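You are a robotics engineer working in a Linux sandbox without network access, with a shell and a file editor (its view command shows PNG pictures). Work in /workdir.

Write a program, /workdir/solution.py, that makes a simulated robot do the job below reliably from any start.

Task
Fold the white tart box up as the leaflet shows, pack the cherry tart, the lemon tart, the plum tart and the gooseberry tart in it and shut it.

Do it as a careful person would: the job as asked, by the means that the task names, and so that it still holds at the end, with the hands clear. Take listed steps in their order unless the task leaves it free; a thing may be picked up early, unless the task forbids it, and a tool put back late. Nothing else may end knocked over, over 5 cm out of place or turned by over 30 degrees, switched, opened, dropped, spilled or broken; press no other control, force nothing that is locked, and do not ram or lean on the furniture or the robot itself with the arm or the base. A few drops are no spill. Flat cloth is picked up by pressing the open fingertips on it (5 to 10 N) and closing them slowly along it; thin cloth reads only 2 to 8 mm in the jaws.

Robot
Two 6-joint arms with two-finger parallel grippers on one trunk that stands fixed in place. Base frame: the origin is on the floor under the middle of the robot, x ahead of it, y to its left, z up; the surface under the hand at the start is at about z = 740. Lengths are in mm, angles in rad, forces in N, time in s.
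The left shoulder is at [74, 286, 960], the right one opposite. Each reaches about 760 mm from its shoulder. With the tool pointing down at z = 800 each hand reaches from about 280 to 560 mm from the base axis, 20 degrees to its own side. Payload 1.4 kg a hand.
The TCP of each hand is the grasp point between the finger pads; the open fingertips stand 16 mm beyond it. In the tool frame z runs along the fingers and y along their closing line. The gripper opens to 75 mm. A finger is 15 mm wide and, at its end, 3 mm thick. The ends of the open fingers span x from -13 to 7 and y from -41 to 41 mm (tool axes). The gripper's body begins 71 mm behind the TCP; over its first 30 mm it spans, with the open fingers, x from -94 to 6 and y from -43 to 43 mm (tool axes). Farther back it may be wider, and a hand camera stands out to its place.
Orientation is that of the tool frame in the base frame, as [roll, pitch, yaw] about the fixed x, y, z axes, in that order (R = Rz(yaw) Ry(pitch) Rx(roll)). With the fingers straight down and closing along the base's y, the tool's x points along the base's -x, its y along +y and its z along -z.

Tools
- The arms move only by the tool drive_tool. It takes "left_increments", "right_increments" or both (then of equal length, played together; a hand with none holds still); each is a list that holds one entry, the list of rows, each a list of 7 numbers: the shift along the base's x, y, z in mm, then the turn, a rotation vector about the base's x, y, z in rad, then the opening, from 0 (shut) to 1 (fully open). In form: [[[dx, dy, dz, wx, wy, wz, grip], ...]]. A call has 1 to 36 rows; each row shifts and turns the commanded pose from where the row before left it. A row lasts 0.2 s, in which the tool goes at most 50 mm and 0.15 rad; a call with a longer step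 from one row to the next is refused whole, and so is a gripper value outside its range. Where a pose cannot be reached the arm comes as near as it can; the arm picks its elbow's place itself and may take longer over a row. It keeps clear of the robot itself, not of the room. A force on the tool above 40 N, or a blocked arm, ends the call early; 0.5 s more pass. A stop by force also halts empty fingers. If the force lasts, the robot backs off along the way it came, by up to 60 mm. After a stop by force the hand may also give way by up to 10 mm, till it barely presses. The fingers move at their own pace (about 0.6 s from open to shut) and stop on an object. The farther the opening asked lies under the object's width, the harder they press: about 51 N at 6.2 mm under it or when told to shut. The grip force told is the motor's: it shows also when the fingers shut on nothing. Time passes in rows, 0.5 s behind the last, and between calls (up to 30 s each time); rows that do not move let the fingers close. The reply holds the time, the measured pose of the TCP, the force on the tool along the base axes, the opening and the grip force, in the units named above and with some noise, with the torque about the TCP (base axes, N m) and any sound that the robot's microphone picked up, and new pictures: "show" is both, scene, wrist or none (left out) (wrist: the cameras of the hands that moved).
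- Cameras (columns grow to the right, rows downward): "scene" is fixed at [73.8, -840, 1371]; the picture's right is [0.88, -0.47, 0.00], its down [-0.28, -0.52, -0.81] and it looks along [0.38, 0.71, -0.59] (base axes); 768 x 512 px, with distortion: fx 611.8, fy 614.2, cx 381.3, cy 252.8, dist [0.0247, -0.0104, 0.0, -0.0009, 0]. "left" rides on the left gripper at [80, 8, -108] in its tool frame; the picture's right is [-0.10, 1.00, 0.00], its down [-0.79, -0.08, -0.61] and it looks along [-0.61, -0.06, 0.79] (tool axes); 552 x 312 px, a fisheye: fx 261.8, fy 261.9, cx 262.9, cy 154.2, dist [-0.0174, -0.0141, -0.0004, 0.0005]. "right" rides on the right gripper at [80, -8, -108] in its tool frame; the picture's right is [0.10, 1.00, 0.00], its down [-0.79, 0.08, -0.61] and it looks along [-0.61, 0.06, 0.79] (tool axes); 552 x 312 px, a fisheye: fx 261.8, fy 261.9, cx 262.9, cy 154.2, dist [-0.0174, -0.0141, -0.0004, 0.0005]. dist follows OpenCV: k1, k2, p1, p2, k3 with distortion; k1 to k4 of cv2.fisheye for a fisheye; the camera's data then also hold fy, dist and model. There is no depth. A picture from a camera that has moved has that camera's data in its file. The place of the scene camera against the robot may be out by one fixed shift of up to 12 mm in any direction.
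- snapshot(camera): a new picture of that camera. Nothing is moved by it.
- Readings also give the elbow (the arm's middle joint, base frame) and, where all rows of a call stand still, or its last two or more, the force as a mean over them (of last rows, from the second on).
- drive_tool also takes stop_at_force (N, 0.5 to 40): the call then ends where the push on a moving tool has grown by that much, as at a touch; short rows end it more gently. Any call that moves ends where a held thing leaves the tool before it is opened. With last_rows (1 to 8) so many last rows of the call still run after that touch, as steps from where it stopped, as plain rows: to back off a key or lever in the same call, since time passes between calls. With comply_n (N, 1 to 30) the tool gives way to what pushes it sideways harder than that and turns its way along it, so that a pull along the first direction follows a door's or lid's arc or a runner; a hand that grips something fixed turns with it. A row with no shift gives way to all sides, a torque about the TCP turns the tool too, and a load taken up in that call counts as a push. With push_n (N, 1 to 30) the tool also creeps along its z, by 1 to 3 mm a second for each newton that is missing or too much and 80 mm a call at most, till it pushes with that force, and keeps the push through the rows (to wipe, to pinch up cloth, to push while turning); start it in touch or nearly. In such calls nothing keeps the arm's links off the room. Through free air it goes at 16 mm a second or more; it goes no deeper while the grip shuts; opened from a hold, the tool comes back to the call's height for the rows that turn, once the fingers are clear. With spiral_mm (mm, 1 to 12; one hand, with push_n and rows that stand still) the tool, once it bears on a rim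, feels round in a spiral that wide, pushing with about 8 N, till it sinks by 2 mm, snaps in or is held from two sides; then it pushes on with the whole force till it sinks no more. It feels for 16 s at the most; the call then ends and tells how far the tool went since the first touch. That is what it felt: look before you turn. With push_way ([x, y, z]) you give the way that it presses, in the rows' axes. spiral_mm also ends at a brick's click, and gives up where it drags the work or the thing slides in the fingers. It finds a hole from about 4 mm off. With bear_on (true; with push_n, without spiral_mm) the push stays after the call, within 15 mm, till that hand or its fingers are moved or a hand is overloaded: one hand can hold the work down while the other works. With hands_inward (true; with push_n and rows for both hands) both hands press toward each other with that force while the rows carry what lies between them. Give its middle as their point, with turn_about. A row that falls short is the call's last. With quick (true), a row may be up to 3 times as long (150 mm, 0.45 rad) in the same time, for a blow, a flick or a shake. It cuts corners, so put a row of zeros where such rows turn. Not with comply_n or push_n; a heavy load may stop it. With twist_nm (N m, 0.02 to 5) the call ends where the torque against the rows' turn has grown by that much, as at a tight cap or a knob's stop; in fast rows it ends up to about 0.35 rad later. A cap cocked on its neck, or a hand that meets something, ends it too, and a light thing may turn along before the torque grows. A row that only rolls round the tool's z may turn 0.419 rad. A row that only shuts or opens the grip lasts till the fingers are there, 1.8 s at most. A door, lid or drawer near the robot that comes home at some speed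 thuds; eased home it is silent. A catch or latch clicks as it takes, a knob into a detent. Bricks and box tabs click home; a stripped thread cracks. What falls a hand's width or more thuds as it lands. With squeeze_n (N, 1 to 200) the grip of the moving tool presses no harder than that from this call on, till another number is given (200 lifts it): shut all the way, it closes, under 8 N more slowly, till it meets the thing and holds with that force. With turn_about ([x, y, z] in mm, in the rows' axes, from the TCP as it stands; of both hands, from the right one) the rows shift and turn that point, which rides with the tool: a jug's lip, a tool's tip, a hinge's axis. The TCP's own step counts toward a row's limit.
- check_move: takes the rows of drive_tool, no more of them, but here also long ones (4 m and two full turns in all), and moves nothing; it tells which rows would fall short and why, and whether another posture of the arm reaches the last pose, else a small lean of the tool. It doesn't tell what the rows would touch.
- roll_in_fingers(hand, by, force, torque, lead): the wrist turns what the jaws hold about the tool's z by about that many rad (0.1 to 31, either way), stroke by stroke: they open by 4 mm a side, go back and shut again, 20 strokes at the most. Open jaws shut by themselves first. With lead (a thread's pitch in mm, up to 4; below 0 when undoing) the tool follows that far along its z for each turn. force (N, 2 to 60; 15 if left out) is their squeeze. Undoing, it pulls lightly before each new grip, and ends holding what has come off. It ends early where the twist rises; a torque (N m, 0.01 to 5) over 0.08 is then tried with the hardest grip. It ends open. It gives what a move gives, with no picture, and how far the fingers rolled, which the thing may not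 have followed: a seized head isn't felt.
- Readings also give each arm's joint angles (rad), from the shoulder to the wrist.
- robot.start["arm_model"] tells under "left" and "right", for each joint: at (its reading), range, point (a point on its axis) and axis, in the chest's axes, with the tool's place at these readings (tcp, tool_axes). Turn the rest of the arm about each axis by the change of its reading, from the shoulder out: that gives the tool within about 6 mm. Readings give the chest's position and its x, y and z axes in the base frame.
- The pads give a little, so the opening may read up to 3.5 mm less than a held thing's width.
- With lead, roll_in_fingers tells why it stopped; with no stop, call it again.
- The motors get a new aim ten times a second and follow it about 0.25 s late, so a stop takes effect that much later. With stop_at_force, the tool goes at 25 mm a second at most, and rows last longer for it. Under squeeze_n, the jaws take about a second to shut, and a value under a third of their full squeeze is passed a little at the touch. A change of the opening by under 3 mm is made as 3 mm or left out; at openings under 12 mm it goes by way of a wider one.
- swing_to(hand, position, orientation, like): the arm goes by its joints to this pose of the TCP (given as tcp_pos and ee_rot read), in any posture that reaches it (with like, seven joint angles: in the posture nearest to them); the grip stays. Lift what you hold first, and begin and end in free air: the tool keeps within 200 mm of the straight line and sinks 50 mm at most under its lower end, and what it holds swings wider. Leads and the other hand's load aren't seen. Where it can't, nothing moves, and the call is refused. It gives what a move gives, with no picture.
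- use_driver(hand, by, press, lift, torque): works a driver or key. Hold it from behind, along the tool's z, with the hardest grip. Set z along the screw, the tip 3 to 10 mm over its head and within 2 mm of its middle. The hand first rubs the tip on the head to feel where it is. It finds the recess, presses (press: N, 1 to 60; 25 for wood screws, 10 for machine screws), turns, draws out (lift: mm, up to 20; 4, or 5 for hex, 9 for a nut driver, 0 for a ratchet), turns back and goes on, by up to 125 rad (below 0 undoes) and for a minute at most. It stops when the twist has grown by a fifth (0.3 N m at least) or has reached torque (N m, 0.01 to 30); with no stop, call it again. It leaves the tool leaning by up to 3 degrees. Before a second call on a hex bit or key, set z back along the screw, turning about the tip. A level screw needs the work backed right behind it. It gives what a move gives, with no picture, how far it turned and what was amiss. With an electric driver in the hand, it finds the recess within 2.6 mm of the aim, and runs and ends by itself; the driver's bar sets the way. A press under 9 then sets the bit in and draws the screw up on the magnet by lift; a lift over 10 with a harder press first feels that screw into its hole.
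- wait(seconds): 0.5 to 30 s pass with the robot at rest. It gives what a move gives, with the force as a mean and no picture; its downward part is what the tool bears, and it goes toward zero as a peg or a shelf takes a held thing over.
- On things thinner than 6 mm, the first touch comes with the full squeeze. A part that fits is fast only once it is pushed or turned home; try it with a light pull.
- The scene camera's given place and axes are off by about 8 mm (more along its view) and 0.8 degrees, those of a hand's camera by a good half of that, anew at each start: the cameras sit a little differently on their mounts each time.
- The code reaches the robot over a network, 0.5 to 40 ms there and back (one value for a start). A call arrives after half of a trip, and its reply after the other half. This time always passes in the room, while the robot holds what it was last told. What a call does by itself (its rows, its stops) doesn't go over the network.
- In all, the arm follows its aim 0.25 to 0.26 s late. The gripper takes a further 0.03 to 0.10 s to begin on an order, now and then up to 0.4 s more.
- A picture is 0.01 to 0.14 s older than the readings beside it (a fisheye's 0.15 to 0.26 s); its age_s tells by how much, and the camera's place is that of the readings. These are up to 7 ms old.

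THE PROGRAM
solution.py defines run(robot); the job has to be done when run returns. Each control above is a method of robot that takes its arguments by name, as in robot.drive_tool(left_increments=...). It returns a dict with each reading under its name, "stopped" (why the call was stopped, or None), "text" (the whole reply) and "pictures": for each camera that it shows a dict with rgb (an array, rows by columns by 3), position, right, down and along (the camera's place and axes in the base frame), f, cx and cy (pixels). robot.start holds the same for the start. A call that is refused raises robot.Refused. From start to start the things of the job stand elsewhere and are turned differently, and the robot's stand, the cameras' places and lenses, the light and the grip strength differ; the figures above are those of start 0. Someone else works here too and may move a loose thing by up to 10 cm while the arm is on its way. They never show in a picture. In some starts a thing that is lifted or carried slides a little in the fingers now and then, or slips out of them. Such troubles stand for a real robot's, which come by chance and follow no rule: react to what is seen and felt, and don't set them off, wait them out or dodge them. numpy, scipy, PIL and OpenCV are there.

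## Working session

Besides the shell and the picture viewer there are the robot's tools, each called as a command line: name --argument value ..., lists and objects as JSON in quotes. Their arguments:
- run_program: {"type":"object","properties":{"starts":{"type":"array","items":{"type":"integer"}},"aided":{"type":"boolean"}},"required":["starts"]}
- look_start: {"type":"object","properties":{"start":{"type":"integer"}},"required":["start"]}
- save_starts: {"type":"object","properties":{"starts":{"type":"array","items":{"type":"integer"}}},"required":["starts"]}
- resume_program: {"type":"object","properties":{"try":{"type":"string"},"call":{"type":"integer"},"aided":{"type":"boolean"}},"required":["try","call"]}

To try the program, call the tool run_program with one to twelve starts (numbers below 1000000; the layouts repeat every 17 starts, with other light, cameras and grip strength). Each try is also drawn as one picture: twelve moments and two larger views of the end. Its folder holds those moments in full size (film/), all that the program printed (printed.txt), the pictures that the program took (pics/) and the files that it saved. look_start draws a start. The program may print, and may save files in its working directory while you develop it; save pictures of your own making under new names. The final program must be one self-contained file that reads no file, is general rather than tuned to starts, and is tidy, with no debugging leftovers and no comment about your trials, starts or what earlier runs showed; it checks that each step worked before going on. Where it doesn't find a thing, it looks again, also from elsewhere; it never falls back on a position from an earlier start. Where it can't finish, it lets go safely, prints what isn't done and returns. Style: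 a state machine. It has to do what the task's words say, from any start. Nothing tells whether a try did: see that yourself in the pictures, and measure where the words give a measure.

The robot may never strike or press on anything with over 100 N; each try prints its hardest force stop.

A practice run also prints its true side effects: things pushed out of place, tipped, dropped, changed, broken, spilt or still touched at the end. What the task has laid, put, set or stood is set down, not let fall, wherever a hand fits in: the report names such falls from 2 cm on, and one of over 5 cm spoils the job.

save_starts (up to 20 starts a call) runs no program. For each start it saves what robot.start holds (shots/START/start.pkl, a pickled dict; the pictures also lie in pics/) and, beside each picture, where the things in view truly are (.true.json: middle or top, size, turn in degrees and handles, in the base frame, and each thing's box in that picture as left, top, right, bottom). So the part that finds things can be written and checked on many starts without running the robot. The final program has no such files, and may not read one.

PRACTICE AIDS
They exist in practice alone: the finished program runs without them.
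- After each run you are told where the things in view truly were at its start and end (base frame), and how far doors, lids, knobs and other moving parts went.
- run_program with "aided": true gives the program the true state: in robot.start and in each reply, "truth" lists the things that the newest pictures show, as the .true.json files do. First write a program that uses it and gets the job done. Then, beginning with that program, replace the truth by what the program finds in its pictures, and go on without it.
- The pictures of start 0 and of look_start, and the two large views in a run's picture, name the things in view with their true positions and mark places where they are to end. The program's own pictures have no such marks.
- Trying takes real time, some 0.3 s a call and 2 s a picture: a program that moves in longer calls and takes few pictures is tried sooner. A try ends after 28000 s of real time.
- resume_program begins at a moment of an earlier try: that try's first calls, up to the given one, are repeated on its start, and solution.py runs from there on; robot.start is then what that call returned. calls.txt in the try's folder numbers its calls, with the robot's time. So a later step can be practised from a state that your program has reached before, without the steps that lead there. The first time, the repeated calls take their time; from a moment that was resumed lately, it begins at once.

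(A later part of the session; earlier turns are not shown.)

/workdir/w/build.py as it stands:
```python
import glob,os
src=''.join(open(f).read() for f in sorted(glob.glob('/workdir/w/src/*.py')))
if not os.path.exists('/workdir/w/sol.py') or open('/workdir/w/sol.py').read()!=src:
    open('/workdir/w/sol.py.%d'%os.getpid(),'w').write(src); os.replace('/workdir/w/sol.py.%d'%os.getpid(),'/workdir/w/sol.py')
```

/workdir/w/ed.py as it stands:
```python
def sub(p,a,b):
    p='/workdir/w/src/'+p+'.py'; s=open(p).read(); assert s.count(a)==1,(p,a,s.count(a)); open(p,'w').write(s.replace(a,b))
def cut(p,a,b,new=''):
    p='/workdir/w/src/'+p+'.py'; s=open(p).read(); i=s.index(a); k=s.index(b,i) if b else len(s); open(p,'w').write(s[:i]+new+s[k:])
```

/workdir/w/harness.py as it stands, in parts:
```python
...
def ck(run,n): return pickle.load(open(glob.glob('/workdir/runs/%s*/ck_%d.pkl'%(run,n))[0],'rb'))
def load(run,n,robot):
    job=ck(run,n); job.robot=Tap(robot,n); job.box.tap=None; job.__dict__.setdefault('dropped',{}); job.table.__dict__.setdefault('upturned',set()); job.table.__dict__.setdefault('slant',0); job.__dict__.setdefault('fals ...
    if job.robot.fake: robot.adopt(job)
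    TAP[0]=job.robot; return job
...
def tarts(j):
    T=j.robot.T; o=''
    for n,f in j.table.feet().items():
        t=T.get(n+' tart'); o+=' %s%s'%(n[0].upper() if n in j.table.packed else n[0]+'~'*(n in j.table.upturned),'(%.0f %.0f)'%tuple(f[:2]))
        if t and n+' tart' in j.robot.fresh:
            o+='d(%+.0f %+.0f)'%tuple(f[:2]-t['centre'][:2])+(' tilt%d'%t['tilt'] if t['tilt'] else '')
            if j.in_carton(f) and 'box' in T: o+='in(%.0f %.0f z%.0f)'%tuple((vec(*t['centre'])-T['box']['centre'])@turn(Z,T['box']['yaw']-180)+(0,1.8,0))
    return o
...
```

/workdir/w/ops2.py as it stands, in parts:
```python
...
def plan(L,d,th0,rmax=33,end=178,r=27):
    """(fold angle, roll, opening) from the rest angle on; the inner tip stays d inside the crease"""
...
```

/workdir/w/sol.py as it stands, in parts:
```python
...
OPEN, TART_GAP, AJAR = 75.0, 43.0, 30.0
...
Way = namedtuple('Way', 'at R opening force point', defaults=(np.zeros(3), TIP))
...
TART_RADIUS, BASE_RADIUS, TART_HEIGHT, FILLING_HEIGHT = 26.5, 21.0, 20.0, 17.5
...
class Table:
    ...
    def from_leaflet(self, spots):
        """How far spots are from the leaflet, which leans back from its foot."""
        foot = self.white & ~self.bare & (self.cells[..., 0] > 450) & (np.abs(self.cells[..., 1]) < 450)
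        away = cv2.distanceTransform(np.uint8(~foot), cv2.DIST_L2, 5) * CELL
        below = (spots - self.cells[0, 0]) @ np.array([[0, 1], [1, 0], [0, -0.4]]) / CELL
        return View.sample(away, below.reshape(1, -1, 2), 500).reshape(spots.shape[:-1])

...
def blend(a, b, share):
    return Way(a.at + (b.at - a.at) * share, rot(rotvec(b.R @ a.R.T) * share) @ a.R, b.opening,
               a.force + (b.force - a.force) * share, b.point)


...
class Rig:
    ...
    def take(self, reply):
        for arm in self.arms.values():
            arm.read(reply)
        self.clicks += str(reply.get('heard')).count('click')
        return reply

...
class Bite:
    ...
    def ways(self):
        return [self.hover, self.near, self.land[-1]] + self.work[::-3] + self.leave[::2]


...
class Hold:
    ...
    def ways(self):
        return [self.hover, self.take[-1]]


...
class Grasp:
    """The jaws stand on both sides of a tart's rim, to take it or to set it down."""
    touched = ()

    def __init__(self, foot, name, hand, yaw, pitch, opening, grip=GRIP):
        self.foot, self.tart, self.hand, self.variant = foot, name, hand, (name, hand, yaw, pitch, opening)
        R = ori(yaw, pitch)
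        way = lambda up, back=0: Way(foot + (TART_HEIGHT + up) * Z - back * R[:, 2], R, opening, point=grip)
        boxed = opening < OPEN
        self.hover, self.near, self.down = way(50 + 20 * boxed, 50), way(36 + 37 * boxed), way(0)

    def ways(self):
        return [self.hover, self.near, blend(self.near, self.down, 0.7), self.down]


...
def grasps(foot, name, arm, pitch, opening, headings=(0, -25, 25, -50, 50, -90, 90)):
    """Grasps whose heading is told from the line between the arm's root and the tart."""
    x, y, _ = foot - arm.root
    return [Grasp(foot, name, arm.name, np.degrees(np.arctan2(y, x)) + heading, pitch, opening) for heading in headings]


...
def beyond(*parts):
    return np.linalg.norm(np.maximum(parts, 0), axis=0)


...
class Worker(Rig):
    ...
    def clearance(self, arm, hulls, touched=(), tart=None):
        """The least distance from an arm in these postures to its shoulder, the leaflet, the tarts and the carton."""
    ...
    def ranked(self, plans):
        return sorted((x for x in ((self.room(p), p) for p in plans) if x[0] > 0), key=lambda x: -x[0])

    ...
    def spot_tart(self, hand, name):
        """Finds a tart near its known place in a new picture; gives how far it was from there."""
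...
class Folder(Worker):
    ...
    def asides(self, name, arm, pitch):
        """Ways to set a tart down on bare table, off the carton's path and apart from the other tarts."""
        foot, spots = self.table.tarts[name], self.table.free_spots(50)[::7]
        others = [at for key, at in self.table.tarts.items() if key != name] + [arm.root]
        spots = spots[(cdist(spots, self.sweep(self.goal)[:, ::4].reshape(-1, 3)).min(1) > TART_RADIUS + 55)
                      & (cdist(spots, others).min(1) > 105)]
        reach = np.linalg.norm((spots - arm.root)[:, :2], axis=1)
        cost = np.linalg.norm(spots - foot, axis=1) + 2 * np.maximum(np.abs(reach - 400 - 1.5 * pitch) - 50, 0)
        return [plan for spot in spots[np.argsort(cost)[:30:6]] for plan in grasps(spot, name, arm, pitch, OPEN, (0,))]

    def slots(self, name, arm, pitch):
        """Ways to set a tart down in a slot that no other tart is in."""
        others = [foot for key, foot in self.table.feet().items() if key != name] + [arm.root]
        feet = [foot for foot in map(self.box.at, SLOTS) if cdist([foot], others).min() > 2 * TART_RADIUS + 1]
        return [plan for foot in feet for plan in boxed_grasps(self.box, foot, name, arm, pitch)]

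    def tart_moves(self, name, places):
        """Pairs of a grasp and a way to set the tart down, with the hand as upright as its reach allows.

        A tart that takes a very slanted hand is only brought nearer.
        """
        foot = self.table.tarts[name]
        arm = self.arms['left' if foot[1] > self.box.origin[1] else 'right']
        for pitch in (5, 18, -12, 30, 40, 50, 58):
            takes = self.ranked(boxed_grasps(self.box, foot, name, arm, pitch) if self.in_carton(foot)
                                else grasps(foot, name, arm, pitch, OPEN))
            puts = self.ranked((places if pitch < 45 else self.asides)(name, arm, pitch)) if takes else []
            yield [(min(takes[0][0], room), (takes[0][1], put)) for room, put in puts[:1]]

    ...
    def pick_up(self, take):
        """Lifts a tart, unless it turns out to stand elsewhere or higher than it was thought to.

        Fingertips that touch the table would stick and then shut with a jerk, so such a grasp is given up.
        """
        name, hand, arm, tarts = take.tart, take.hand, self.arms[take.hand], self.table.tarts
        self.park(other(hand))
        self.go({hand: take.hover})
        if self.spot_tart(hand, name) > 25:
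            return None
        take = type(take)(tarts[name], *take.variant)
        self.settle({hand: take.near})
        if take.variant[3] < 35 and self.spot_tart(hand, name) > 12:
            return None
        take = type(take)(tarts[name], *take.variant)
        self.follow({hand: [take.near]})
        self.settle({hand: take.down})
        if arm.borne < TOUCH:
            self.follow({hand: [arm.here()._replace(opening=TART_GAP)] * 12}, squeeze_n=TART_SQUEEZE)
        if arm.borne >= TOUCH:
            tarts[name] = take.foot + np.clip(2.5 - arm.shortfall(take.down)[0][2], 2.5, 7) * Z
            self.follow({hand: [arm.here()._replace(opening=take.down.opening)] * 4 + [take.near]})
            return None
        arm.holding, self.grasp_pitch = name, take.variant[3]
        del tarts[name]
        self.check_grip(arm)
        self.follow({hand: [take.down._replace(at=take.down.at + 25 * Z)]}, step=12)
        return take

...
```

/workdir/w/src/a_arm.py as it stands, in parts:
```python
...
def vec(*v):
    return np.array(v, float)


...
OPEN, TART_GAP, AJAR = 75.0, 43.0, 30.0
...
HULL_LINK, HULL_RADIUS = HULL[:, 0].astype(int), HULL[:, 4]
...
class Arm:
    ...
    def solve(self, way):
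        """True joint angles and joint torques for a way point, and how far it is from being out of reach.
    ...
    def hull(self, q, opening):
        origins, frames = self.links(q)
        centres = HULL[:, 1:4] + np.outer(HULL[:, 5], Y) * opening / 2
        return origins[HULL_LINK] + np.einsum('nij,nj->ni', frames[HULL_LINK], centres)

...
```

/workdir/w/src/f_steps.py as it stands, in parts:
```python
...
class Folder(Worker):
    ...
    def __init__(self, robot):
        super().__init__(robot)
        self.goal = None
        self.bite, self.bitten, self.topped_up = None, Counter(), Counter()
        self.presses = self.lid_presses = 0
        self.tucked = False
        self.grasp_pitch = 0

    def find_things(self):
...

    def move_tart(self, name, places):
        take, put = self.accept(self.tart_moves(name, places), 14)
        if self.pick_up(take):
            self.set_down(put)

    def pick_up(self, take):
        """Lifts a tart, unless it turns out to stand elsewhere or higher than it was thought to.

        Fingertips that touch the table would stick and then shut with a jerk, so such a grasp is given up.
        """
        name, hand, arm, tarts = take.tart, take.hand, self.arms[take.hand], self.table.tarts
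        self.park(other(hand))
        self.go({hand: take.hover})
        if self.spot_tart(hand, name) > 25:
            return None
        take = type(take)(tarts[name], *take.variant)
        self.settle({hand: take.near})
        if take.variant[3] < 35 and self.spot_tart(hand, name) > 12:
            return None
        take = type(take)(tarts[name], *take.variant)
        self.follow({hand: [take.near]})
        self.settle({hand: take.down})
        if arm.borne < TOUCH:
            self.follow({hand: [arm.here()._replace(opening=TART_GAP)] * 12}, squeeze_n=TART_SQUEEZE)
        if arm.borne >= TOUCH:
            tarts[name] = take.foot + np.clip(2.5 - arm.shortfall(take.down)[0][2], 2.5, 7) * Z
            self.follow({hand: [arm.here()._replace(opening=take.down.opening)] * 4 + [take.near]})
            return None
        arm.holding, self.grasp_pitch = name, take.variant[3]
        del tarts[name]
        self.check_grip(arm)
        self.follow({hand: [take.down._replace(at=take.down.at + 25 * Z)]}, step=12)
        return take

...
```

```bash
cd /workdir/w; export OMP_NUM_THREADS=1 OPENBLAS_NUM_THREADS=1; python x56.py 112 113 111 > o2.txt; wc -l o2.txt; awk '{print $6,$7}' o2.txt | sort | awk '{printf "%s/%s ",$1,$2}' | tr -d 'wg'; echo; echo; python - <<'E'
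import re
for f in ('o2.txt','o1.txt'):
  for l in open(f):
    ev=re.findall(r'\[(\d+) w([\d.]+) g([-\d.]+) dz(\S+) t(\S+)\]',l); w=[float(e[1]) for e in ev]
    if max(w)-min(w)>1.2:
        o='';last=None
        for e in ev:
            if last is None or abs(float(e[1])-last)>0.7: o+=' [%s w%s g%s dz%s t%s]'%e; last=float(e[1])
        print(l[:20],o,'max g',max(float(e[2]) for e in ev))
E
grep -n "TART_GAP\|TART_SQUEEZE" src/*.py; sed -n '/def opening_for/,/^$/p;/def drive/,/^$/p;/def follow/,/^$/p' src/c_move.py; grep -n "holding" src/a_arm.py src/c_move.py
```

```text
120 o2.txt
43.1/4.8 43.1/5.6 43.2/5.1 43.2/5.3 43.2/5.7 43.3/5.1 43.3/5.8 43.4/4.9 43.4/5.0 43.7/4.7 43.8/4.6 43.8/5.1 43.9/4.0 43.9/4.4 43.9/5.2 44.1/3.8 44.1/4.3 44.2/3.7 44.2/4.0 44.2/4.0 44.2/4.4 44.2/4.5 44.5/4.2 44.9/3.4 45.0/3.3 45.1/2.7 45.1/3.1 45.1/3.3 45.1/3.5 45.1/3.6 45.2/3.1 45.2/3.6 45.2/3.7 45.3/3.3 45.4/3.5 45.4/3.6 45.8/4.1 46.3/2.0 46.3/2.5 46.3/2.8 46.3/3.2 46.4/1.8 46.4/1.9 46.4/2.0 46.4/2.2 46.4/2.3 46.4/2.4 46.4/2.8 46.4/3.0 46.4/3.0 46.4/3.2 46.4/3.3 46.4/3.3 46.4/3.6 46.5/2.1 46.5/2.3 46.5/2.4 46.5/2.6 46.5/2.7 46.5/2.9 46.5/3.1 46.5/3.1 46.5/3.1 46.6/2.2 46.6/2.4 46.6/2.6 46.6/3.0 46.6/3.0 46.6/3.1 46.6/3.9 46.7/2.7 46.7/2.7 46.8/2.2 46.8/2.4 46.8/3.0 46.8/3.3 47.1/2.3 47.1/2.3 47.2/1.8 47.2/1.9 47.2/2.0 47.3/2.1 47.3/2.3 47.3/2.5 47.3/2.6 47.4/1.8 47.4/2.6 47.5/1.8 47.5/2.0 47.5/2.2 47.5/2.5 47.5/2.5 47.5/2.6 47.5/2.7 47.5/2.7 47.6/1.6 47.6/1.8 47.6/1.8 47.6/2.1 47.6/2.1 47.6/2.2 47.6/2.2 47.6/2.2 47.6/2.3 47.6/2.4 47.6/2.4 47.6/2.4 47.6/2.7 47.6/2.7 47.6/2.9 47.7/1.8 47.7/2.3 47.7/2.7 47.8/2.1 47.8/2.5 47.8/2.9 47.9/2.3 47.9/2.7 48.0/2.1 48.0/2.6 

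112s120 698 l che  [  [0 w43.8 g4.6 dz-13 t0] [2 w17.7 g0.0 dz-112 t0] [3 w0.0 g39.0 dz-112 t0] max g 39.5
112s123 713 l lem  [  [0 w47.5 g2.5 dz-10 t0] [2 w20.1 g0.1 dz-38 t0] [3 w0.0 g7.5 dz-38 t0] max g 7.6
112s126 761 l che  [  [0 w46.5 g3.1 dz-6 t0] [2 w34.2 g0.0 dz-35 t0] [3 w11.4 g0.1 dz-35 t0] [4 w0.0 g3.4 dz-35 t0] max g 3.8
112s126 796 l che  [  [0 w47.6 g2.2 dz-6 t0] [2 w38.0 g6.2 dz-19 t1] [13 w38.7 g6.3 dz-15 t0] max g 7.5
113s126 798 l che  [  [0 w47.6 g2.1 dz-7 t0] [2 w42.6 g0.0 dz-35 t0] max g 2.1
111s115 664 r plu  [  [0 w47.6 g1.6 dz-11 t0] [1 w45.6 g2.3 dz-14 t0] max g 2.3
111s117 666 r goo  [  [0 w46.4 g2.0 dz-11 t0] [2 w41.3 g6.4 dz-16 t5] max g 6.4
119s214 686 r goo  [  [0 w40.8 g6.1 dz-9 t0] [2 w44.0 g0.1 dz-48 t0] max g 6.1
119s215 717 r goo  [  [0 w47.6 g2.0 dz-10 t0] [10 w43.9 g7.4 dz-25 t1] max g 7.4
119s220 628 r goo  [  [0 w47.2 g2.0 dz-10 t0] [1 w42.9 g5.3 dz-21 t0] max g 6.0
src/a_arm.py:77:OPEN, TART_GAP, AJAR = 75.0, 43.0, 30.0
src/a_arm.py:215:        self.aim, self.force, self.asked = aim, way.force, TART_GAP if self.holding else way.opening
src/e_job.py:15:CARD_SQUEEZE, TART_SQUEEZE = 28, 3
src/e_job.py:114:        self.follow({h: [g, g] for h, g in goals.items()}, squeeze_n=TART_SQUEEZE if laden else 200)
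src/f_steps.py:366:            self.follow({hand: [arm.here()._replace(opening=TART_GAP)] * 12}, squeeze_n=TART_SQUEEZE)
    def drive(self, ways, **options):
        """Drives one row to each way point; tells whether all were played."""
        rows = {h: [] for h in ways}
        for i in range(max(len(w) for w in ways.values())):
            steps = {h: self.arms[h].row(w[min(i, len(w) - 1)]) for h, w in ways.items()}
            parts = 1 + int(max(max(np.linalg.norm(s[:3]) / 49, np.linalg.norm(s[3:6]) / 0.148) for s in steps.values()))
            for h, step in steps.items():
                rows[h] += [np.r_[step[:6] / parts, step[6]].tolist()] * parts
        for first in range(0, len(rows[h]), 36):
            calls = {h + '_increments': [rows[h][first:first + 36]] for h in ways}
            reply = self.take(self.robot.drive_tool(**calls, show='none', **options))
            if reply['stopped'] or 'out of reach' in reply['text']:
                self.halt(ways, reply['stopped'])
                return False
        return True

    def follow(self, paths, step=30.0, twist=0.11, **options):
        """Takes the hands along straight lines through their way points, in step with each other."""
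        rows = {h: [] for h in paths}
        now = {h: self.arms[h].here() for h in paths}
        for i in range(max(len(p) for p in paths.values())):
            goals = {h: p[min(i, len(p) - 1)] for h, p in paths.items()}
            now = {h: by_point(now[h], goals[h].point) for h in paths}
            count = max(between(now[h], goals[h], step, twist) for h in paths)
            for h in paths:
                rows[h] += [blend(now[h], goals[h], (k + 1) / count) for k in range(count)]
            now = goals
        return self.drive(rows, **options)

src/a_arm.py:104:        self.holding = None
src/a_arm.py:199:        """The way point that the arm is holding."""
src/a_arm.py:215:        self.aim, self.force, self.asked = aim, way.force, TART_GAP if self.holding else way.opening
```

```bash
cd /workdir/w; export OMP_NUM_THREADS=1 OPENBLAS_NUM_THREADS=1; cat > x57.py <<'E'
from harness import *
j=ck('119_start212',756); print(j.table.tarts, j.table.edge, j.arms['left'].root)
for foot in (vec(176,246,740),vec(189,242,740),vec(170,290,740),vec(200,286,740),vec(180,180,740),vec(175,100,740),vec(175,380,740),vec(200,0,740)):
    j.table.tarts['cherry']=foot; o=str(foot[:2])
    for h,arm in j.arms.items():
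        o+=' | '+h
        for pitch in (-45,-35,-25,-12,5,18,30):
            r=j.ranked(grasps(foot,'cherry',arm,pitch,OPEN))
            if r:
                p=j.ranked(j.slots('cherry',arm,pitch)); a=j.ranked(j.asides('cherry',arm,pitch))
                o+=' %d:%.0f(%.0f,%.0f)'%(pitch,r[0][0],p[0][0] if p else -1,a[0][0] if a else -1)
    print(o)
E
python x57.py; cat x50.py | head -30; sed -n 1,130p src/a_arm.py
```

```text
{'cherry': array([176.5, 245.5, 740. ])} 170.0 [ 60. 300. 960.]
[176. 246.] | left | right
[189. 242.] | left -45:4(-1,-1) -35:6(3,-1) -25:7(2,40) -12:9(7,40) | right
[170. 290.] | left | right
[200. 286.] | left -45:12(-1,-1) -35:13(3,-1) -25:15(2,34) -12:8(7,40) | right
[180. 180.] | left | right
[175. 100.] | left | right
[175. 380.] | left | right
[200.   0.] | left -25:4(2,20) -12:11(7,40) | right -25:6(2,-1) -12:11(16,38)
from harness import *
import re
pat=sys.argv[1:]
runs=sorted(d for d in os.listdir('/workdir/runs') if any(d.startswith(p) for p in pat) and os.path.exists('/workdir/runs/%s/tap.pkl'%d))
tot=0
for run in runs:
    sq={'left':200,'right':200}; hold={}; T={}
    for n,name,k,r in calls(run):
        for t in r.get('truth') or []:
            if t['name'].endswith(' tart'): T[t['name']]=t
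        if name!='drive_tool': continue
        for h in HANDS:
            if h+'_increments' not in k: continue
            if 'squeeze_n' in k: sq[h]=k['squeeze_n']
            ask=k[h+'_increments'][0][-1][6]
            if sq[h]==3 and ask==0:
                tcp=np.array(r[h+'_tcp_pos']); t=min(T.values(),key=lambda t:np.linalg.norm(tcp-t['centre']))
                hold.setdefault(h,[]).append((n,r[h+'_opening'],r[h+'_grip_force'],np.array(t['centre'])-tcp,t.get('tilt'),bool(r.get('stopped')),tcp[2]))
            elif h in hold:
                H=hold.pop(h); tot+=1
                w=np.array([x[1] for x in H]); g=np.array([x[2] for x in H])
                flag = np.ptp(w[1:] if len(w)>1 else w)>1.5 or g.max()>5
                if flag:
                    print(run,h[0],'#%d-%d'%(H[0][0],H[-1][0]),'gmax %.1f'%g.max())
                    last=None
                    for x in H:
                        if last is None or abs(x[1]-last[1])>1 or x[5] or abs(x[2]-last[2])>2: print('     #%d w%.1f g%.1f d%s tilt%s z%.0f %s'%(x[0],x[1],x[2],x[3],x[4],x[6],'STOP'*x[5])); last=x
                        if x[1]<30: break
print(tot,'holds')
"""Folds the white tart box, packs the four tarts in it and shuts it.

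Lengths are in mm, forces in N, joint angles in rad; tool and fold angles are in degrees.
"""
import contextlib
import copy
import functools
import itertools
from collections import Counter, namedtuple

import cv2
import numpy as np
from scipy.spatial.distance import cdist
from scipy.spatial.transform import Rotation

X, Y, Z = np.eye(3)
TABLE = 740.0
HANDS = ('left', 'right')


class Trouble(Exception):
    """The job cannot go on."""


class Upset(Exception):
    """Things are not as the step in hand took them to be."""


# ---------------------------------------------------------------- geometry

def vec(*v):
    return np.array(v, float)


def unit(v):
    return v / (np.linalg.norm(v, axis=-1, keepdims=True) + 1e-12)


def sin(deg):
    return np.sin(np.radians(deg))


def cos(deg):
    return np.cos(np.radians(deg))


def rot(w):
    return cv2.Rodrigues(np.array(w, float))[0]


def turn(axis, deg):
    return rot(axis * np.radians(deg))


def rotvec(R):
    return Rotation.from_matrix(R).as_rotvec()


def ori(yaw=0, pitch=0, roll=0):
    """Tool axes: fingers down and camera toward -x at zero; pitch leans the hand to the camera's side."""
    return turn(Z, yaw) @ turn(X, roll) @ turn(Y, 180 - pitch)


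def other(hand):
    return HANDS[hand == 'left']


# ---------------------------------------------------------------- the arms

JOINTS = [0, 1, 3, 4, 5, 6]
SERVO = vec(80, 80, 80, 10, 10, 10) * 1000
FLEX = vec(0.05, 0.05, 0.12, 0.07, 0.07, 0.1) / SERVO
FRICTION = vec(3.5, 12, 7.5, 6.5, 7.5, 5.5) / 1000
LEVER = vec(1.5, 2, 1.5, 1, 1, 0.5)
SHOULDER, UPPER, FORE, WRIST, ELBOW_SET = 20.0, 264.0, 252.24, 74.0, 0.2402
WRIST_IN_TOOL = vec(-44.05, 0, -166.3)
OPEN, TART_GAP, AJAR = 75.0, 43.0, 30.0
TIP = vec(0, 0, 16)
PALM = vec(-94, 0, -62)

# Spheres that wrap a hand and forearm: link, centre, radius, and the way they ride with the fingers.
HULL = np.array(
    [(0, x, s * y, z, r, s * ride) for s in (-1, 1) for x, y, z, r, ride in (
        (-3, 2, 10, 7, 1), (-7, 6, -18, 11, 1), (-5, 14, -46, 12, 1), (-35, 8, -42, 12, 1),
        (-90, 25, -62, 7, -1), (2, 33, -76, 6, 1), (-50, 44, -86, 8, 0), (-92, 33, -82, 9, 0))]
    + [(0, -44, 0, -100, 28, 0), (0, -43, 0, -159, 32, 0), (0, 88, 0, -124, 15, 0), (0, 40, 0, -125, 9, 0),
       (1, 72, 0, 0, 32, 0), (1, 13, 0, 4, 31, 0), (2, 0, 8, 8, 48, 0), (2, 0, 70, 50, 31, 0),
       (3, 0, 9, -14, 49, 0), (3, 0, 0, -95, 32, 0), (3, 0, 0, -170, 30, 0)])
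HULL_LINK, HULL_RADIUS = HULL[:, 0].astype(int), HULL[:, 4]

Way = namedtuple('Way', 'at R opening force point', defaults=(np.zeros(3), TIP))
Way.__doc__ = 'The tool with axes R, its own spot `point` at `at`, exerting `force` there.'


class Arm:
    """One arm: its kinematics, what is known of its errors, and what it was last told."""

    def __init__(self, name, start):
        self.name = name
        self.side = 1 if name == 'left' else -1
        self.root = vec(60, 300 * self.side, 960)
        self.limits = np.array(start['arm_model'][name]['range'])[JOINTS]
        self.errors = np.zeros(18)
        self.holding = None
        self.read(start)
        self.let_go()

    def read(self, reply):
        self.q = np.array(reply[self.name + '_joint angles'])[JOINTS]
        self.tcp = np.array(reply[self.name + '_tcp_pos'])
        self.axes = Rotation.from_euler('xyz', reply[self.name + '_ee_rot']).as_matrix()
        self.opening, self.grip = reply[self.name + '_opening'], reply[self.name + '_grip_force']
        self.borne = reply[self.name + '_force'][2]

    def let_go(self):
        """Takes the present readings as the command, as the robot does after a stop."""
        self.command = self.tcp, self.axes
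        self.aim = self.q.copy()
        self.lead = np.zeros(6)
        self.torque = np.zeros(6)
        self.force = np.zeros(3)
        self.asked = min(self.opening, OPEN)

    @property
    def offset(self):
        return self.errors[:6] + self.errors[6:12]

    def true_joints(self):
        return self.q + self.offset - FLEX * self.torque
```

```bash
cd /workdir/w; export OMP_NUM_THREADS=1 OPENBLAS_NUM_THREADS=1; sed -n 130,229p src/a_arm.py; cat > x57.py <<'E'
from harness import *
j=ck('119_start212',756)
def parts(plan):
    arm=j.arms[plan.hand]; S=[arm.solve(w) for w in plan.ways()]; hulls=np.array([arm.hull(s[0],w.opening) for s,w in zip(S,plan.ways())])
    trunk=beyond(hulls[...,0]-170,np.abs(hulls[...,2]-825)-40)-HULL_RADIUS
    return min(s[2] for s in S),trunk.min(),j.clearance(arm,hulls,(),'cherry')
foot=vec(176,246,740)
for h,arm in j.arms.items():
  for pitch in (-55,-45,-35,-25,-12,5,18):
    print(h,pitch,' '.join('%d:%.0f/%.0f/%.0f'%(p.variant[2],*parts(p)) for p in grasps(foot,'cherry',arm,pitch,OPEN)))
E
python x57.py
```

```text
    def told(self, q, torque):
        """The joint angles to ask for, so that the joints stand at q under these torques."""
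        return q - self.offset + (FLEX + 1 / SERVO) * torque

    def forward(self, q):
        """The TCP, the tool's axes, and a point on and the direction of each joint's axis."""
        s = self.side
        out = vec(np.cos(q[0]), -s * np.sin(q[0]), 0)
        across = vec(-out[1], out[0], 0)
        link = lambda a: np.sin(a) * out + np.cos(a) * Z
        shoulder = self.root + SHOULDER * out
        elbow = shoulder + UPPER * link(q[1])
        cuff = elbow + FORE * link(q[1] + q[2] - ELBOW_SET)
        lean = q[1] + q[2] + q[3]
        wrist = cuff + WRIST * link(lean)
        n = link(lean + np.pi / 2)
        z = np.sin(q[4]) * link(lean) - s * np.cos(q[4]) * across
        m = np.cos(q[4]) * s * link(lean) + np.sin(q[4]) * across
        c6, s6 = np.cos(q[5]), s * np.sin(q[5])
        R = np.array([c6 * n - s6 * m, s6 * n + c6 * m, z]).T
        return (wrist - R @ WRIST_IN_TOOL, R, np.array([self.root, shoulder, elbow, cuff, wrist, wrist]),
                np.array([-s * Z, across, across, across, -s * n, -s * z]))

    def inverse(self, tcp, R):
        """The joint angles for a pose, and the reach that is left over."""
        s = self.side
        w = tcp + R @ WRIST_IN_TOOL - self.root
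        a = np.arctan2(w[1], w[0])
        out, across, z = vec(np.cos(a), np.sin(a), 0), vec(-np.sin(a), np.cos(a), 0), R[:, 2]
        lean = np.arctan2(z @ out, z[2]) % (2 * np.pi)
        n = np.cos(lean) * out - np.sin(lean) * Z
        r, h = w @ out - SHOULDER - WRIST * np.sin(lean), w[2] - WRIST * np.cos(lean)
        d = np.hypot(r, h)
        bend = np.arccos(np.clip((d * d - UPPER ** 2 - FORE ** 2) / (2 * UPPER * FORE), -1, 1))
        up = np.arctan2(r, h) - np.arctan2(FORE * np.sin(bend), UPPER + FORE * np.cos(bend))
        q = vec(-s * a, up, bend + ELBOW_SET, lean - up - bend - ELBOW_SET,
                np.arccos(np.clip(-s * z @ across, -1, 1)), s * np.arctan2(n @ R[:, 1], n @ R[:, 0]))
        return q, UPPER + FORE - d

    def solve(self, way):
        """True joint angles and joint torques for a way point, and how far it is from being out of reach.

        A nearly stretched arm follows its orders badly, and one that is told far beyond what it touches stops.
        """
        q, spare = self.inverse(way.at - way.R @ way.point, way.R)
        torque = np.zeros(6)
        if np.any(way.force):
            _, _, points, axes = self.forward(q)
            torque = np.cross(axes, way.at - points) @ way.force
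        told = self.told(q, torque)
        low, high = np.minimum(told, q - self.offset + 0.03), np.maximum(told, q - self.offset - 0.03)
        room = min(*200 * (low - self.limits[:, 0]), *200 * (self.limits[:, 1] - high), 60 * (low[2] - ELBOW_SET - 0.2))
        return q, torque, min(room + min(spare, 0), 100 * (0.52 - np.linalg.norm(torque / SERVO * LEVER)))

    def links(self, q):
        """Origins and axes of the tool, the wrist, the cuff and the forearm."""
        tcp, R, points, axes = self.forward(q)
        pairs = ((self.side * axes[4], R[:, 2]), (axes[3], unit(points[4] - points[3])),
                 (axes[3], unit(points[3] - points[2])))
        return points[[0, 4, 3, 3]] + np.outer([1, 0, 0, 0], tcp - points[0]), \
            np.array([R] + [np.array([x, np.cross(z, x), z]).T for x, z in pairs])

    def hull(self, q, opening):
        origins, frames = self.links(q)
        centres = HULL[:, 1:4] + np.outer(HULL[:, 5], Y) * opening / 2
        return origins[HULL_LINK] + np.einsum('nij,nj->ni', frames[HULL_LINK], centres)

    def here(self, point=TIP):
        """The way point that the arm is holding."""
        tcp, R = self.forward(self.aim + self.offset)[:2]
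        return Way(tcp + R @ point, R, self.asked, self.force, point)

    def shortfall(self, way):
        """How far the tool is from a way point, and the further force that would take it there."""
        tcp, R, points, axes = self.forward(self.true_joints())
        miss = way.at - tcp - R @ way.point
        J = np.cross(axes, way.at - points)
        return miss, np.linalg.solve(J.T @ (J * (FLEX + 1 / SERVO)[:, None]), miss)

    def row(self, way):
        """The drive row that takes the arm on to a way point, with friction and give allowed for."""
        q, self.torque, _ = self.solve(way)
        aim = q - self.offset
        self.lead = np.clip(self.lead + 8 * (aim - self.aim), -FRICTION, FRICTION)
        self.aim, self.force, self.asked = aim, way.force, TART_GAP if self.holding else way.opening
        tcp, R = self.forward(self.told(q, self.torque) + self.lead)[:2]
        row = [*(tcp - self.command[0]), *rotvec(R @ self.command[1].T), np.clip(self.asked / OPEN, 0, 1)]
        self.command = tcp, R
        return np.array(row)

    def correct(self):
        """Makes up for what the joints fell short of their aim in free air; gives the miss at the fingertips."""
        miss = self.aim - self.q
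        wrong = np.abs(miss) > 0.0015
        overshot = np.where(miss * self.lead < 0, 0.4 * miss.clip(-0.008, 0.008), 0)
        self.command = self.forward(self.aim + self.lead - (miss - overshot) * wrong)[:2]
        self.lead = np.where(wrong, np.sign(miss) * FRICTION, self.lead)
        (a, A), (b, B) = self.forward(self.aim)[:2], self.forward(self.q)[:2]
        return np.linalg.norm(a - b + (A - B) @ TIP)
left -55 -24:27/-8/-7 -49:33/-12/-29 0:33/-7/-7 -74:49/-12/-7 25:49/-8/-7 -114:52/-48/-7 65:52/-12/-7
left -45 -24:52/-9/14 -49:52/-12/-23 0:52/-7/14 -74:52/-12/10 25:52/-9/14 -114:52/-32/10 65:52/-12/10
left -35 -24:52/-11/35 -49:52/-12/11 0:52/-7/35 -74:52/-12/25 25:52/-11/35 -114:52/-32/2 65:52/-12/2
left -25 -24:52/-11/21 -49:52/-12/24 0:52/-5/24 -74:52/-12/34 25:52/-11/34 -114:52/-28/-4 65:52/-12/-4
left -12 -24:52/-12/-12 -49:52/-12/-1 0:52/-3/-1 -74:52/-12/23 25:52/-12/23 -114:40/-28/-6 65:40/-12/-6
left 5 -24:37/-12/-15 -49:36/-12/-15 0:36/-8/-15 -74:32/-14/4 25:32/-12/4 -114:23/-28/-6 65:23/-12/-6
left 18 -24:-4/-15/-15 -49:-1/-16/-15 0:-1/-15/-15 -74:6/-19/-6 25:6/-15/-6 -114:24/-24/-4 65:24/-18/-4
right -55 78:-442/-32/24 53:-422/-28/23 103:-422/-32/23 28:-361/-12/18 128:-361/-32/18 -11:-152/-12/2 168:-152/-32/2
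right -45 78:-391/-32/32 53:-372/-24/31 103:-372/-32/31 28:-312/-12/27 128:-312/-32/27 -11:-120/-11/18 168:-120/-32/18
right -35 78:-335/-28/42 53:-317/-19/42 103:-317/-32/42 28:-262/-12/40 128:-262/-32/40 -11:-97/-11/36 168:-97/-32/36
right -25 78:-273/-28/56 53:-258/-16/55 103:-258/-32/55 28:-212/-12/55 128:-212/-28/55 -11:-81/-12/54 168:-81/-28/55
right -12 78:-186/-28/76 53:-176/-13/76 103:-176/-28/76 28:-146/-12/77 128:-146/-28/77 -11:-68/-12/71 168:-68/-28/79
right 5 78:-68/-24/100 53:-66/-12/100 103:-66/-28/100 28:-63/-12/100 128:-63/-28/89 -11:-63/-12/98 168:-63/-28/101
right 18 78:8/-20/103 53:3/-17/103 103:3/-23/91 28:-22/-15/103 128:-22/-25/70 -11:-68/-19/101 168:-68/-27/101
```

View /workdir/runs/119_start212/film.png

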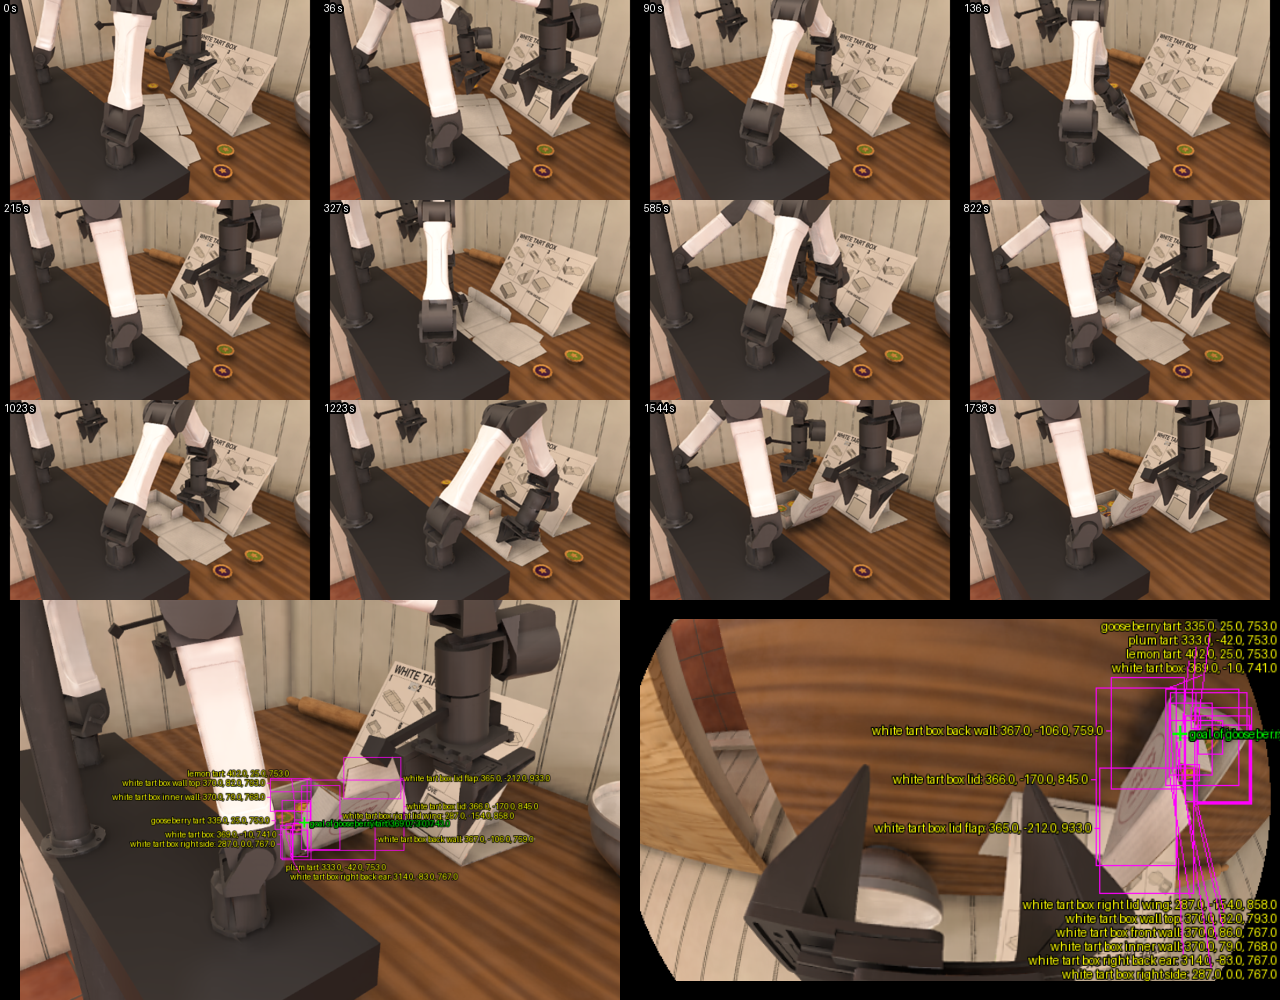

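```bash
cd /workdir/w; export OMP_NUM_THREADS=1 OPENBLAS_NUM_THREADS=1; cat > e_tmp.py <<'E'
from ed import *
sub('a_arm','OPEN, TART_GAP, AJAR = 75.0, 43.0, 30.0','OPEN, TART_GAP, AJAR = 75.0, 45.3, 30.0')
sub('d_plan','''    """The jaws stand on both sides of a tart's rim, to take it or to set it down."""
''','''    """The jaws stand on both sides of a tart's rim, to take it or to set it down.

    A hand that points back at the robot comes and goes along its fingers, which keeps it off the robot's stand.
    """
''')
sub('d_plan','''        way = lambda up, back=0: Way(foot + (TART_HEIGHT + up) * Z - back * R[:, 2], R, opening, point=grip)
''','''        rise = Z if pitch > -20 else R[:, 2] / R[2, 2]
        way = lambda up, back=0: Way(foot + TART_HEIGHT * Z + up * rise - back * R[:, 2], R, opening, point=grip)
''')
cut('f_steps','''        A tart that takes a very slanted hand''','''            takes = self.ranked(''','''        A tart that takes a very slanted hand is only brought to a better place.
        """
        foot = self.table.tarts[name]
        across = lambda arm: (self.box.origin - foot)[1] * arm.side
        arms = sorted((arm for arm in self.arms.values() if across(arm) < 120), key=across)
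        for arm, pitch in itertools.product(arms, (5, 18, -12, 30, 40, 50, 58, -28)):
''')
sub('f_steps','(places if pitch < 45 else self.asides)','(places if -20 < pitch < 45 else self.asides)')
sub('f_steps','[take.down._replace(at=take.down.at + 25 * Z)]','[blend(take.down, take.near, 0.7)]')
E
python e_tmp.py; cat > x57.py <<'E'
from harness import *
j=ck(sys.argv[1],int(sys.argv[2])); j.table.tarts={}
print('box',j.box.origin,'edge',j.table.edge)
xs=(165,176,190,210,250,500,540,580,620,660,720,780,820)
print('   y \\ x',*['%7d'%x for x in xs])
for y in (520,400,300,246,180,100,40,-40,-100,-180,-260,-380,-520):
    o='%8d'%y
    for x in xs:
        j.table.tarts['cherry']=vec(x,y,740); best=(0,None)
        for g in j.tart_moves('cherry',j.slots):
            best=max([best]+list(g),key=lambda x:x[0])
            if best[0]>14: break
        o+=' %7s'%('%s%d:%.0f'%(best[1][0].hand[0],best[1][0].variant[3],best[0]) if best[1] else '-' if j.table.from_leaflet(vec(x,y,740)[None])[0]>27 else 'L')
    print(o,flush=True)
E
time python x57.py 119_start212 756
```

```text
box [370.2   6.4 739.5] edge 170.0
   y \ x     165     176     190     210     250     500     540     580     620     660     720     780     820
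     520       -       -  l-12:4  l-12:7  l30:18  l18:19  l18:19  l30:18  l30:18  l50:23   l58:2       -       -
     400       -       -  l-12:2  l-12:7  l18:14  l18:19  l18:19  l18:19  l30:18  l50:23  l50:23       -       -
     300       -       -       -  l-12:7  l-12:7  l18:19  l18:19  l18:19  l30:18  l30:18  l50:23       -       -
     246  l-28:0       - l-28:16  l-12:7  l30:17  l18:19  l18:19  l18:19  l30:18  l30:17  l50:23       L       L
     180  l-28:1  l-28:8 l-28:16  l-12:7  l30:18  l18:19  l18:19  l18:18  l30:18  l50:23  l50:17       L       L
     100       -       -  l-12:6 r-12:16  r18:16  l18:19  l30:18  l50:11   l40:4   l50:2   l58:2       -       -
      40       -       -  l-28:5 r-12:15  r-12:9  l18:19  l30:18   l40:4   l40:3       L       L       -       -
     -40       -       -  r-12:2 r-12:16  l-12:6  r18:19   l30:9   l50:4   r58:2       L       L       L       L
    -100       -       -       -       -  l-12:2    r5:6   r30:8   r30:3   r58:0       L       L       L       L
    -180       -       -       -       -       -   r18:4   r50:3   r50:2       L       L       L       L       L
    -260       -       -  r-12:6 r-12:16 r-12:16  r30:13   r50:8   r50:3   r58:2       L       L       -       -
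    -380       -       -  r-12:6 r-12:16  r18:18   r5:17   r5:17  r18:19  r30:18  r50:23  r50:16       L       L
    -520       -       -  r-12:4 r-12:16 r-12:16   r5:17  r18:19  r30:18  r30:17  r50:23   r58:2       -       -
real	0m17.154s
user	0m17.078s
sys	0m0.060s
```

```bash
cd /workdir/w; export OMP_NUM_THREADS=1 OPENBLAS_NUM_THREADS=1; cat > x58.py <<'E'
from harness import *
j=ck('119_start212',756)
def parts(plan):
    arm=j.arms[plan.hand]; S=[arm.solve(w) for w in plan.ways()]; hulls=np.array([arm.hull(s[0],w.opening) for s,w in zip(S,plan.ways())])
    trunk=beyond(hulls[...,0]-170,np.abs(hulls[...,2]-825)-40)-HULL_RADIUS
    return min(s[2] for s in S),trunk.min(),j.clearance(arm,hulls,(),'cherry')
arm=j.arms['left']
for foot in (vec(176,246,740),vec(176,300,740),vec(176,400,740),vec(176,100,740)):
  j.table.tarts['cherry']=foot
  for pitch in (-42,-35,-28):
    a=j.asides('cherry',arm,pitch)
    print(foot[:2],pitch,' '.join('%d:%.0f/%.0f/%.0f'%(p.variant[2],*parts(p)) for p in grasps(foot,'cherry',arm,pitch,OPEN)[:5]),'||',' '.join('(%.0f %.0f)%.0f/%.0f/%.0f'%(*p.foot[:2],*parts(p)) for p in a))
E
python x58.py
```

```text
[176. 246.] -42 -24:37/-0/20 -49:42/-12/-13 0:42/14/20 -74:52/-12/12 25:52/-0/20 || (344 258)-132/158/20 (326 252)-116/139/20 (338 312)-124/156/20 (320 282)-84/137/20 (296 240)-52/107/20
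[176. 246.] -35 -24:52/-4/35 -49:52/-12/11 0:52/12/35 -74:52/-12/25 25:52/-4/35 || (356 270)-97/172/35 (362 306)-101/180/35 (344 300)-51/162/35 (362 348)-105/176/35 (374 330)-114/190/35
[176. 246.] -28 -24:52/-7/29 -49:52/-12/31 0:52/10/31 -74:52/-12/38 25:52/-7/38 || (368 258)-27/167/50 (362 306)-16/161/50 (374 330)-34/173/50 (392 300)-83/190/50 (386 330)-62/185/50
[176. 300.] -42 0:43/14/20 -25:48/-0/20 25:48/-0/20 -50:52/-12/20 50:52/-12/20 || (344 342)-132/158/20 (338 270)-125/153/20 (332 348)-122/145/20 (338 396)-139/145/20 (326 294)-112/145/20
[176. 300.] -35 0:52/12/35 -25:52/-4/35 25:52/-4/35 -50:52/-12/35 50:52/-12/35 || (356 270)-97/172/35 (350 318)-64/168/35 (344 258)-57/159/35 (338 354)-50/151/35 (326 420)-68/132/35
[176. 300.] -28 0:52/10/17 -25:52/-7/19 25:52/-7/19 -50:52/-12/26 50:52/-12/26 || (368 300)-23/167/50 (374 288)-32/173/50 (356 396)-28/157/50 (350 276)-4/150/50 (344 384)-10/145/50
[176. 400.] -42 40:23/-12/20 15:29/6/20 65:29/-12/20 -9:48/9/20 90:48/-28/20 || (242 522)-132/39/20 (302 474)-143/101/20 (248 498)-118/48/20 (266 522)-147/63/20 (320 408)-127/126/20
[176. 400.] -35 40:51/-12/35 15:52/4/35 65:52/-12/35 -9:52/7/35 90:52/-27/35 || (302 474)-97/102/35 (266 522)-102/63/35 (248 540)-104/41/35 (290 462)-47/91/35 (338 438)-109/142/35
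[176. 400.] -28 40:52/-12/50 15:52/0/50 65:52/-12/50 -9:52/4/50 90:52/-23/50 || (290 504)-22/89/50 (308 474)-17/109/50 (260 522)-12/53/50 (320 492)-49/120/50 (308 516)-69/107/50
[176. 100.] -42 -59:-37/-12/-21 -84:-24/-14/20 -34:-24/-9/-3 -109:10/-32/20 -9:10/9/-8 || (344 258)-132/158/20 (368 258)-155/182/20 (392 258)-178/206/20 (356 312)-141/174/20 (320 282)-84/137/20
[176. 100.] -35 -59:4/-12/3 -84:14/-15/35 -34:14/-12/-4 -109:42/-32/35 -9:42/6/-9 || (356 270)-97/172/35 (380 270)-119/196/35 (374 288)-113/191/35 (410 264)-148/226/35 (392 300)-130/209/35
[176. 100.] -28 -59:39/-12/16 -84:47/-15/50 -34:47/-12/-7 -109:52/-32/50 -9:52/4/-6 || (368 258)-27/167/50 (398 258)-91/196/50 (410 264)-101/208/50 (380 312)-42/179/50 (224 180)52/29/-6
```

```bash
cd /workdir/w; export OMP_NUM_THREADS=1 OPENBLAS_NUM_THREADS=1; python - <<'E'
from ed import *
sub('f_steps','''        reach = np.linalg.norm((spots - arm.root)[:, :2], axis=1)
        cost = np.linalg.norm(spots - foot, axis=1) + 2 * np.maximum(np.abs(reach - 400 - 1.5 * pitch) - 50, 0)
''','''        reach, easy = np.linalg.norm((spots - arm.root)[:, :2], axis=1), np.interp(pitch, (-28, 0, 60), (270, 400, 490))
        cost = np.linalg.norm(spots - foot, axis=1) + 2 * np.maximum(np.abs(reach - easy) - 50, 0)
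''')
E
python x57.py 119_start212 756; python x58.py | grep -e "-28" | sed 's/.*||//'
```

```text
box [370.2   6.4 739.5] edge 170.0
   y \ x     165     176     190     210     250     500     540     580     620     660     720     780     820
     520       -  l-28:3 l-28:11 l-28:24  l30:18  l18:19  l18:19  l30:18  l30:18  l50:23   l58:2       -       -
     400       -  l-28:4 l-28:14 l-28:35  l18:14  l18:19  l18:19  l18:19  l30:18  l50:23  l50:23       -       -
     300  l-28:2 l-28:10 l-28:23 l-28:35 l-28:40  l18:19  l18:19  l18:19  l30:18  l30:18  l50:23       -       -
     246  l-28:0 l-28:10 l-28:21 l-28:36  l30:17  l18:19  l18:19  l18:19  l30:18  l30:17  l50:23       L       L
     180  l-28:1  l-28:8 l-28:18 l-28:33  l30:18  l18:19  l18:19  l18:18  l30:18  l50:23  l50:17       L       L
     100       -       -  l-12:6 r-12:16  r18:16  l18:19  l30:18  l50:11   l40:4   l50:2   l58:2       -       -
      40       -       -  l-28:5 r-12:15  r-12:9  l18:19  l30:18   l40:4   l40:3       L       L       -       -
     -40       -       -  r-12:2 r-12:16  l-12:6  r18:19   l30:9   l50:4   r58:2       L       L       L       L
    -100       -       -       -       -  l-12:2    r5:6   r30:8   r30:3   r58:0       L       L       L       L
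    -180       -       -       -       -       -   r18:4   r50:3   r50:2       L       L       L       L       L
    -260       -       -  r-12:6 r-12:16 r-12:16  r30:13   r50:8   r50:3   r58:2       L       L       -       -
    -380       -       -  r-12:6 r-12:16  r18:18   r5:17   r5:17  r18:19  r30:18  r50:23  r50:16       L       L
    -520       -       -  r-12:4 r-12:16 r-12:16   r5:17  r18:19  r30:18  r30:17  r50:23   r58:2       -       -
 (266 228)46/74/50 (290 252)37/94/50 (296 240)32/100/50 (296 282)36/99/50 (236 252)52/50/50
 (278 300)46/83/50 (272 348)47/78/50 (266 228)46/74/50 (260 312)52/68/50 (254 306)52/63/50
 (248 414)-26/54/20 (260 396)-28/67/20 (248 456)-53/51/20 (278 384)-40/86/20 (272 348)-24/86/20
 (248 414)45/56/50 (260 396)44/69/50 (248 456)31/49/50 (278 384)38/84/50 (272 348)47/78/50
 (224 180)23/30/-4 (296 240)-6/109/35 (320 240)-28/133/35 (266 270)20/84/35 (254 264)27/72/35
 (224 180)52/29/-6 (296 240)32/100/50 (320 240)16/122/50 (266 270)51/73/50 (254 264)52/63/50
```

```bash
cd /workdir/w; export OMP_NUM_THREADS=1 OPENBLAS_NUM_THREADS=1; cat > e_tmp.py <<'E'
from ed import *
sub('f_steps','''        A tart that takes a very slanted hand is only brought to a better place.
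''','''        A very slanted hand only brings a tart to a better place, and counts for less the oftener that was done.
''')
cut('f_steps','''            puts = self.ranked((places if -20''','''    def move_tart(''','''            upright = -20 < pitch < 45
            puts = self.ranked((places if upright else self.asides)(name, arm, pitch)) if takes else []
            most = 40 if upright else max(1, 11 - 5 * self.shifts[name])
            yield [(min(takes[0][0], room, most), (takes[0][1], put)) for room, put in puts[:1]]

''')
sub('f_steps','''        else:
            self.spot_tart(hand, name)
''','''        else:
            self.shifts[name] += 1
            self.spot_tart(hand, name)
''')
sub('f_steps','''        self.grasp_pitch = 0
''','''        self.grasp_pitch, self.shifts = 0, Counter()
''')
sub('f_steps','(5, 18, -12, 30, 40, 50, 58, -28)','(5, 18, -12, 30, 40, 50, 58, -28)')
E
python e_tmp.py; sed -i "s/job.__dict__.setdefault('dropped',{});/job.__dict__.setdefault('dropped',{}); job.__dict__.setdefault('shifts',Counter());/" harness.py; sed -i "s/j.table.tarts={}/j.table.tarts={}; j.shifts=Counter()/" x57.py; python x57.py 119_start212 756; sed -n '/def tart_moves/,/def pick_up/p' src/f_steps.py
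```

```text
box [370.2   6.4 739.5] edge 170.0
   y \ x     165     176     190     210     250     500     540     580     620     660     720     780     820
     520       -  l-28:3 l-28:11 l-28:11  l30:18  l18:19  l18:19  l30:18  l30:18  l50:11   l58:2       -       -
     400       -  l-28:4 l-28:11 l-28:11  l18:14  l18:19  l18:19  l18:19  l30:18  l50:11  l50:11       -       -
     300  l-28:2 l-28:10 l-28:11 l-28:11 l-28:11  l18:19  l18:19  l18:19  l30:18  l30:18  l50:11       -       -
     246  l-28:0 l-28:10 l-28:11 l-28:11  l30:17  l18:19  l18:19  l18:19  l30:18  l30:17  l50:11       L       L
     180  l-28:1  l-28:8 l-28:11 l-28:11  l30:18  l18:19  l18:19  l18:18  l30:18  l50:11  l50:11       L       L
     100       -       -  l-12:6 r-12:16  r18:16  l18:19  l30:18  l50:11   l40:4   l50:2   l58:2       -       -
      40       -       -  l-28:5 r-12:15  r-12:9  l18:19  l30:18   l40:4   l40:3       L       L       -       -
     -40       -       -  r-12:2 r-12:16  l-12:6  r18:19   l30:9   l50:4   r58:2       L       L       L       L
    -100       -       -       -       -  l-12:2    r5:6   r30:8   r30:3   r58:0       L       L       L       L
    -180       -       -       -       -       -   r18:4   r50:3   r50:2       L       L       L       L       L
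    -260       -       -  r-12:6 r-12:16 r-12:16  r30:13   r50:8   r50:3   r58:2       L       L       -       -
    -380       -       -  r-12:6 r-12:16  r18:18   r5:17   r5:17  r18:19  r30:18  r30:13  r50:11       L       L
    -520       -       -  r-12:4 r-12:16 r-12:16   r5:17  r18:19  r30:18  r30:17  r50:11   r58:2       -       -
    def tart_moves(self, name, places):
        """Pairs of a grasp and a way to set the tart down, with the hand as upright as its reach allows.

        A very slanted hand only brings a tart to a better place, and counts for less the oftener that was done.
        """
        foot = self.table.tarts[name]
        across = lambda arm: (self.box.origin - foot)[1] * arm.side
        arms = sorted((arm for arm in self.arms.values() if across(arm) < 120), key=across)
        for arm, pitch in itertools.product(arms, (5, 18, -12, 30, 40, 50, 58, -28)):
            takes = self.ranked(boxed_grasps(self.box, foot, name, arm, pitch) if self.in_carton(foot)
                                else grasps(foot, name, arm, pitch, OPEN))
            upright = -20 < pitch < 45
            puts = self.ranked((places if upright else self.asides)(name, arm, pitch)) if takes else []
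            most = 40 if upright else max(1, 11 - 5 * self.shifts[name])
            yield [(min(takes[0][0], room, most), (takes[0][1], put)) for room, put in puts[:1]]

    def move_tart(self, name, places):
        take, put = self.accept(self.tart_moves(name, places), 14)
        if self.pick_up(take):
            self.set_down(put)

    def pick_up(self, take):
```

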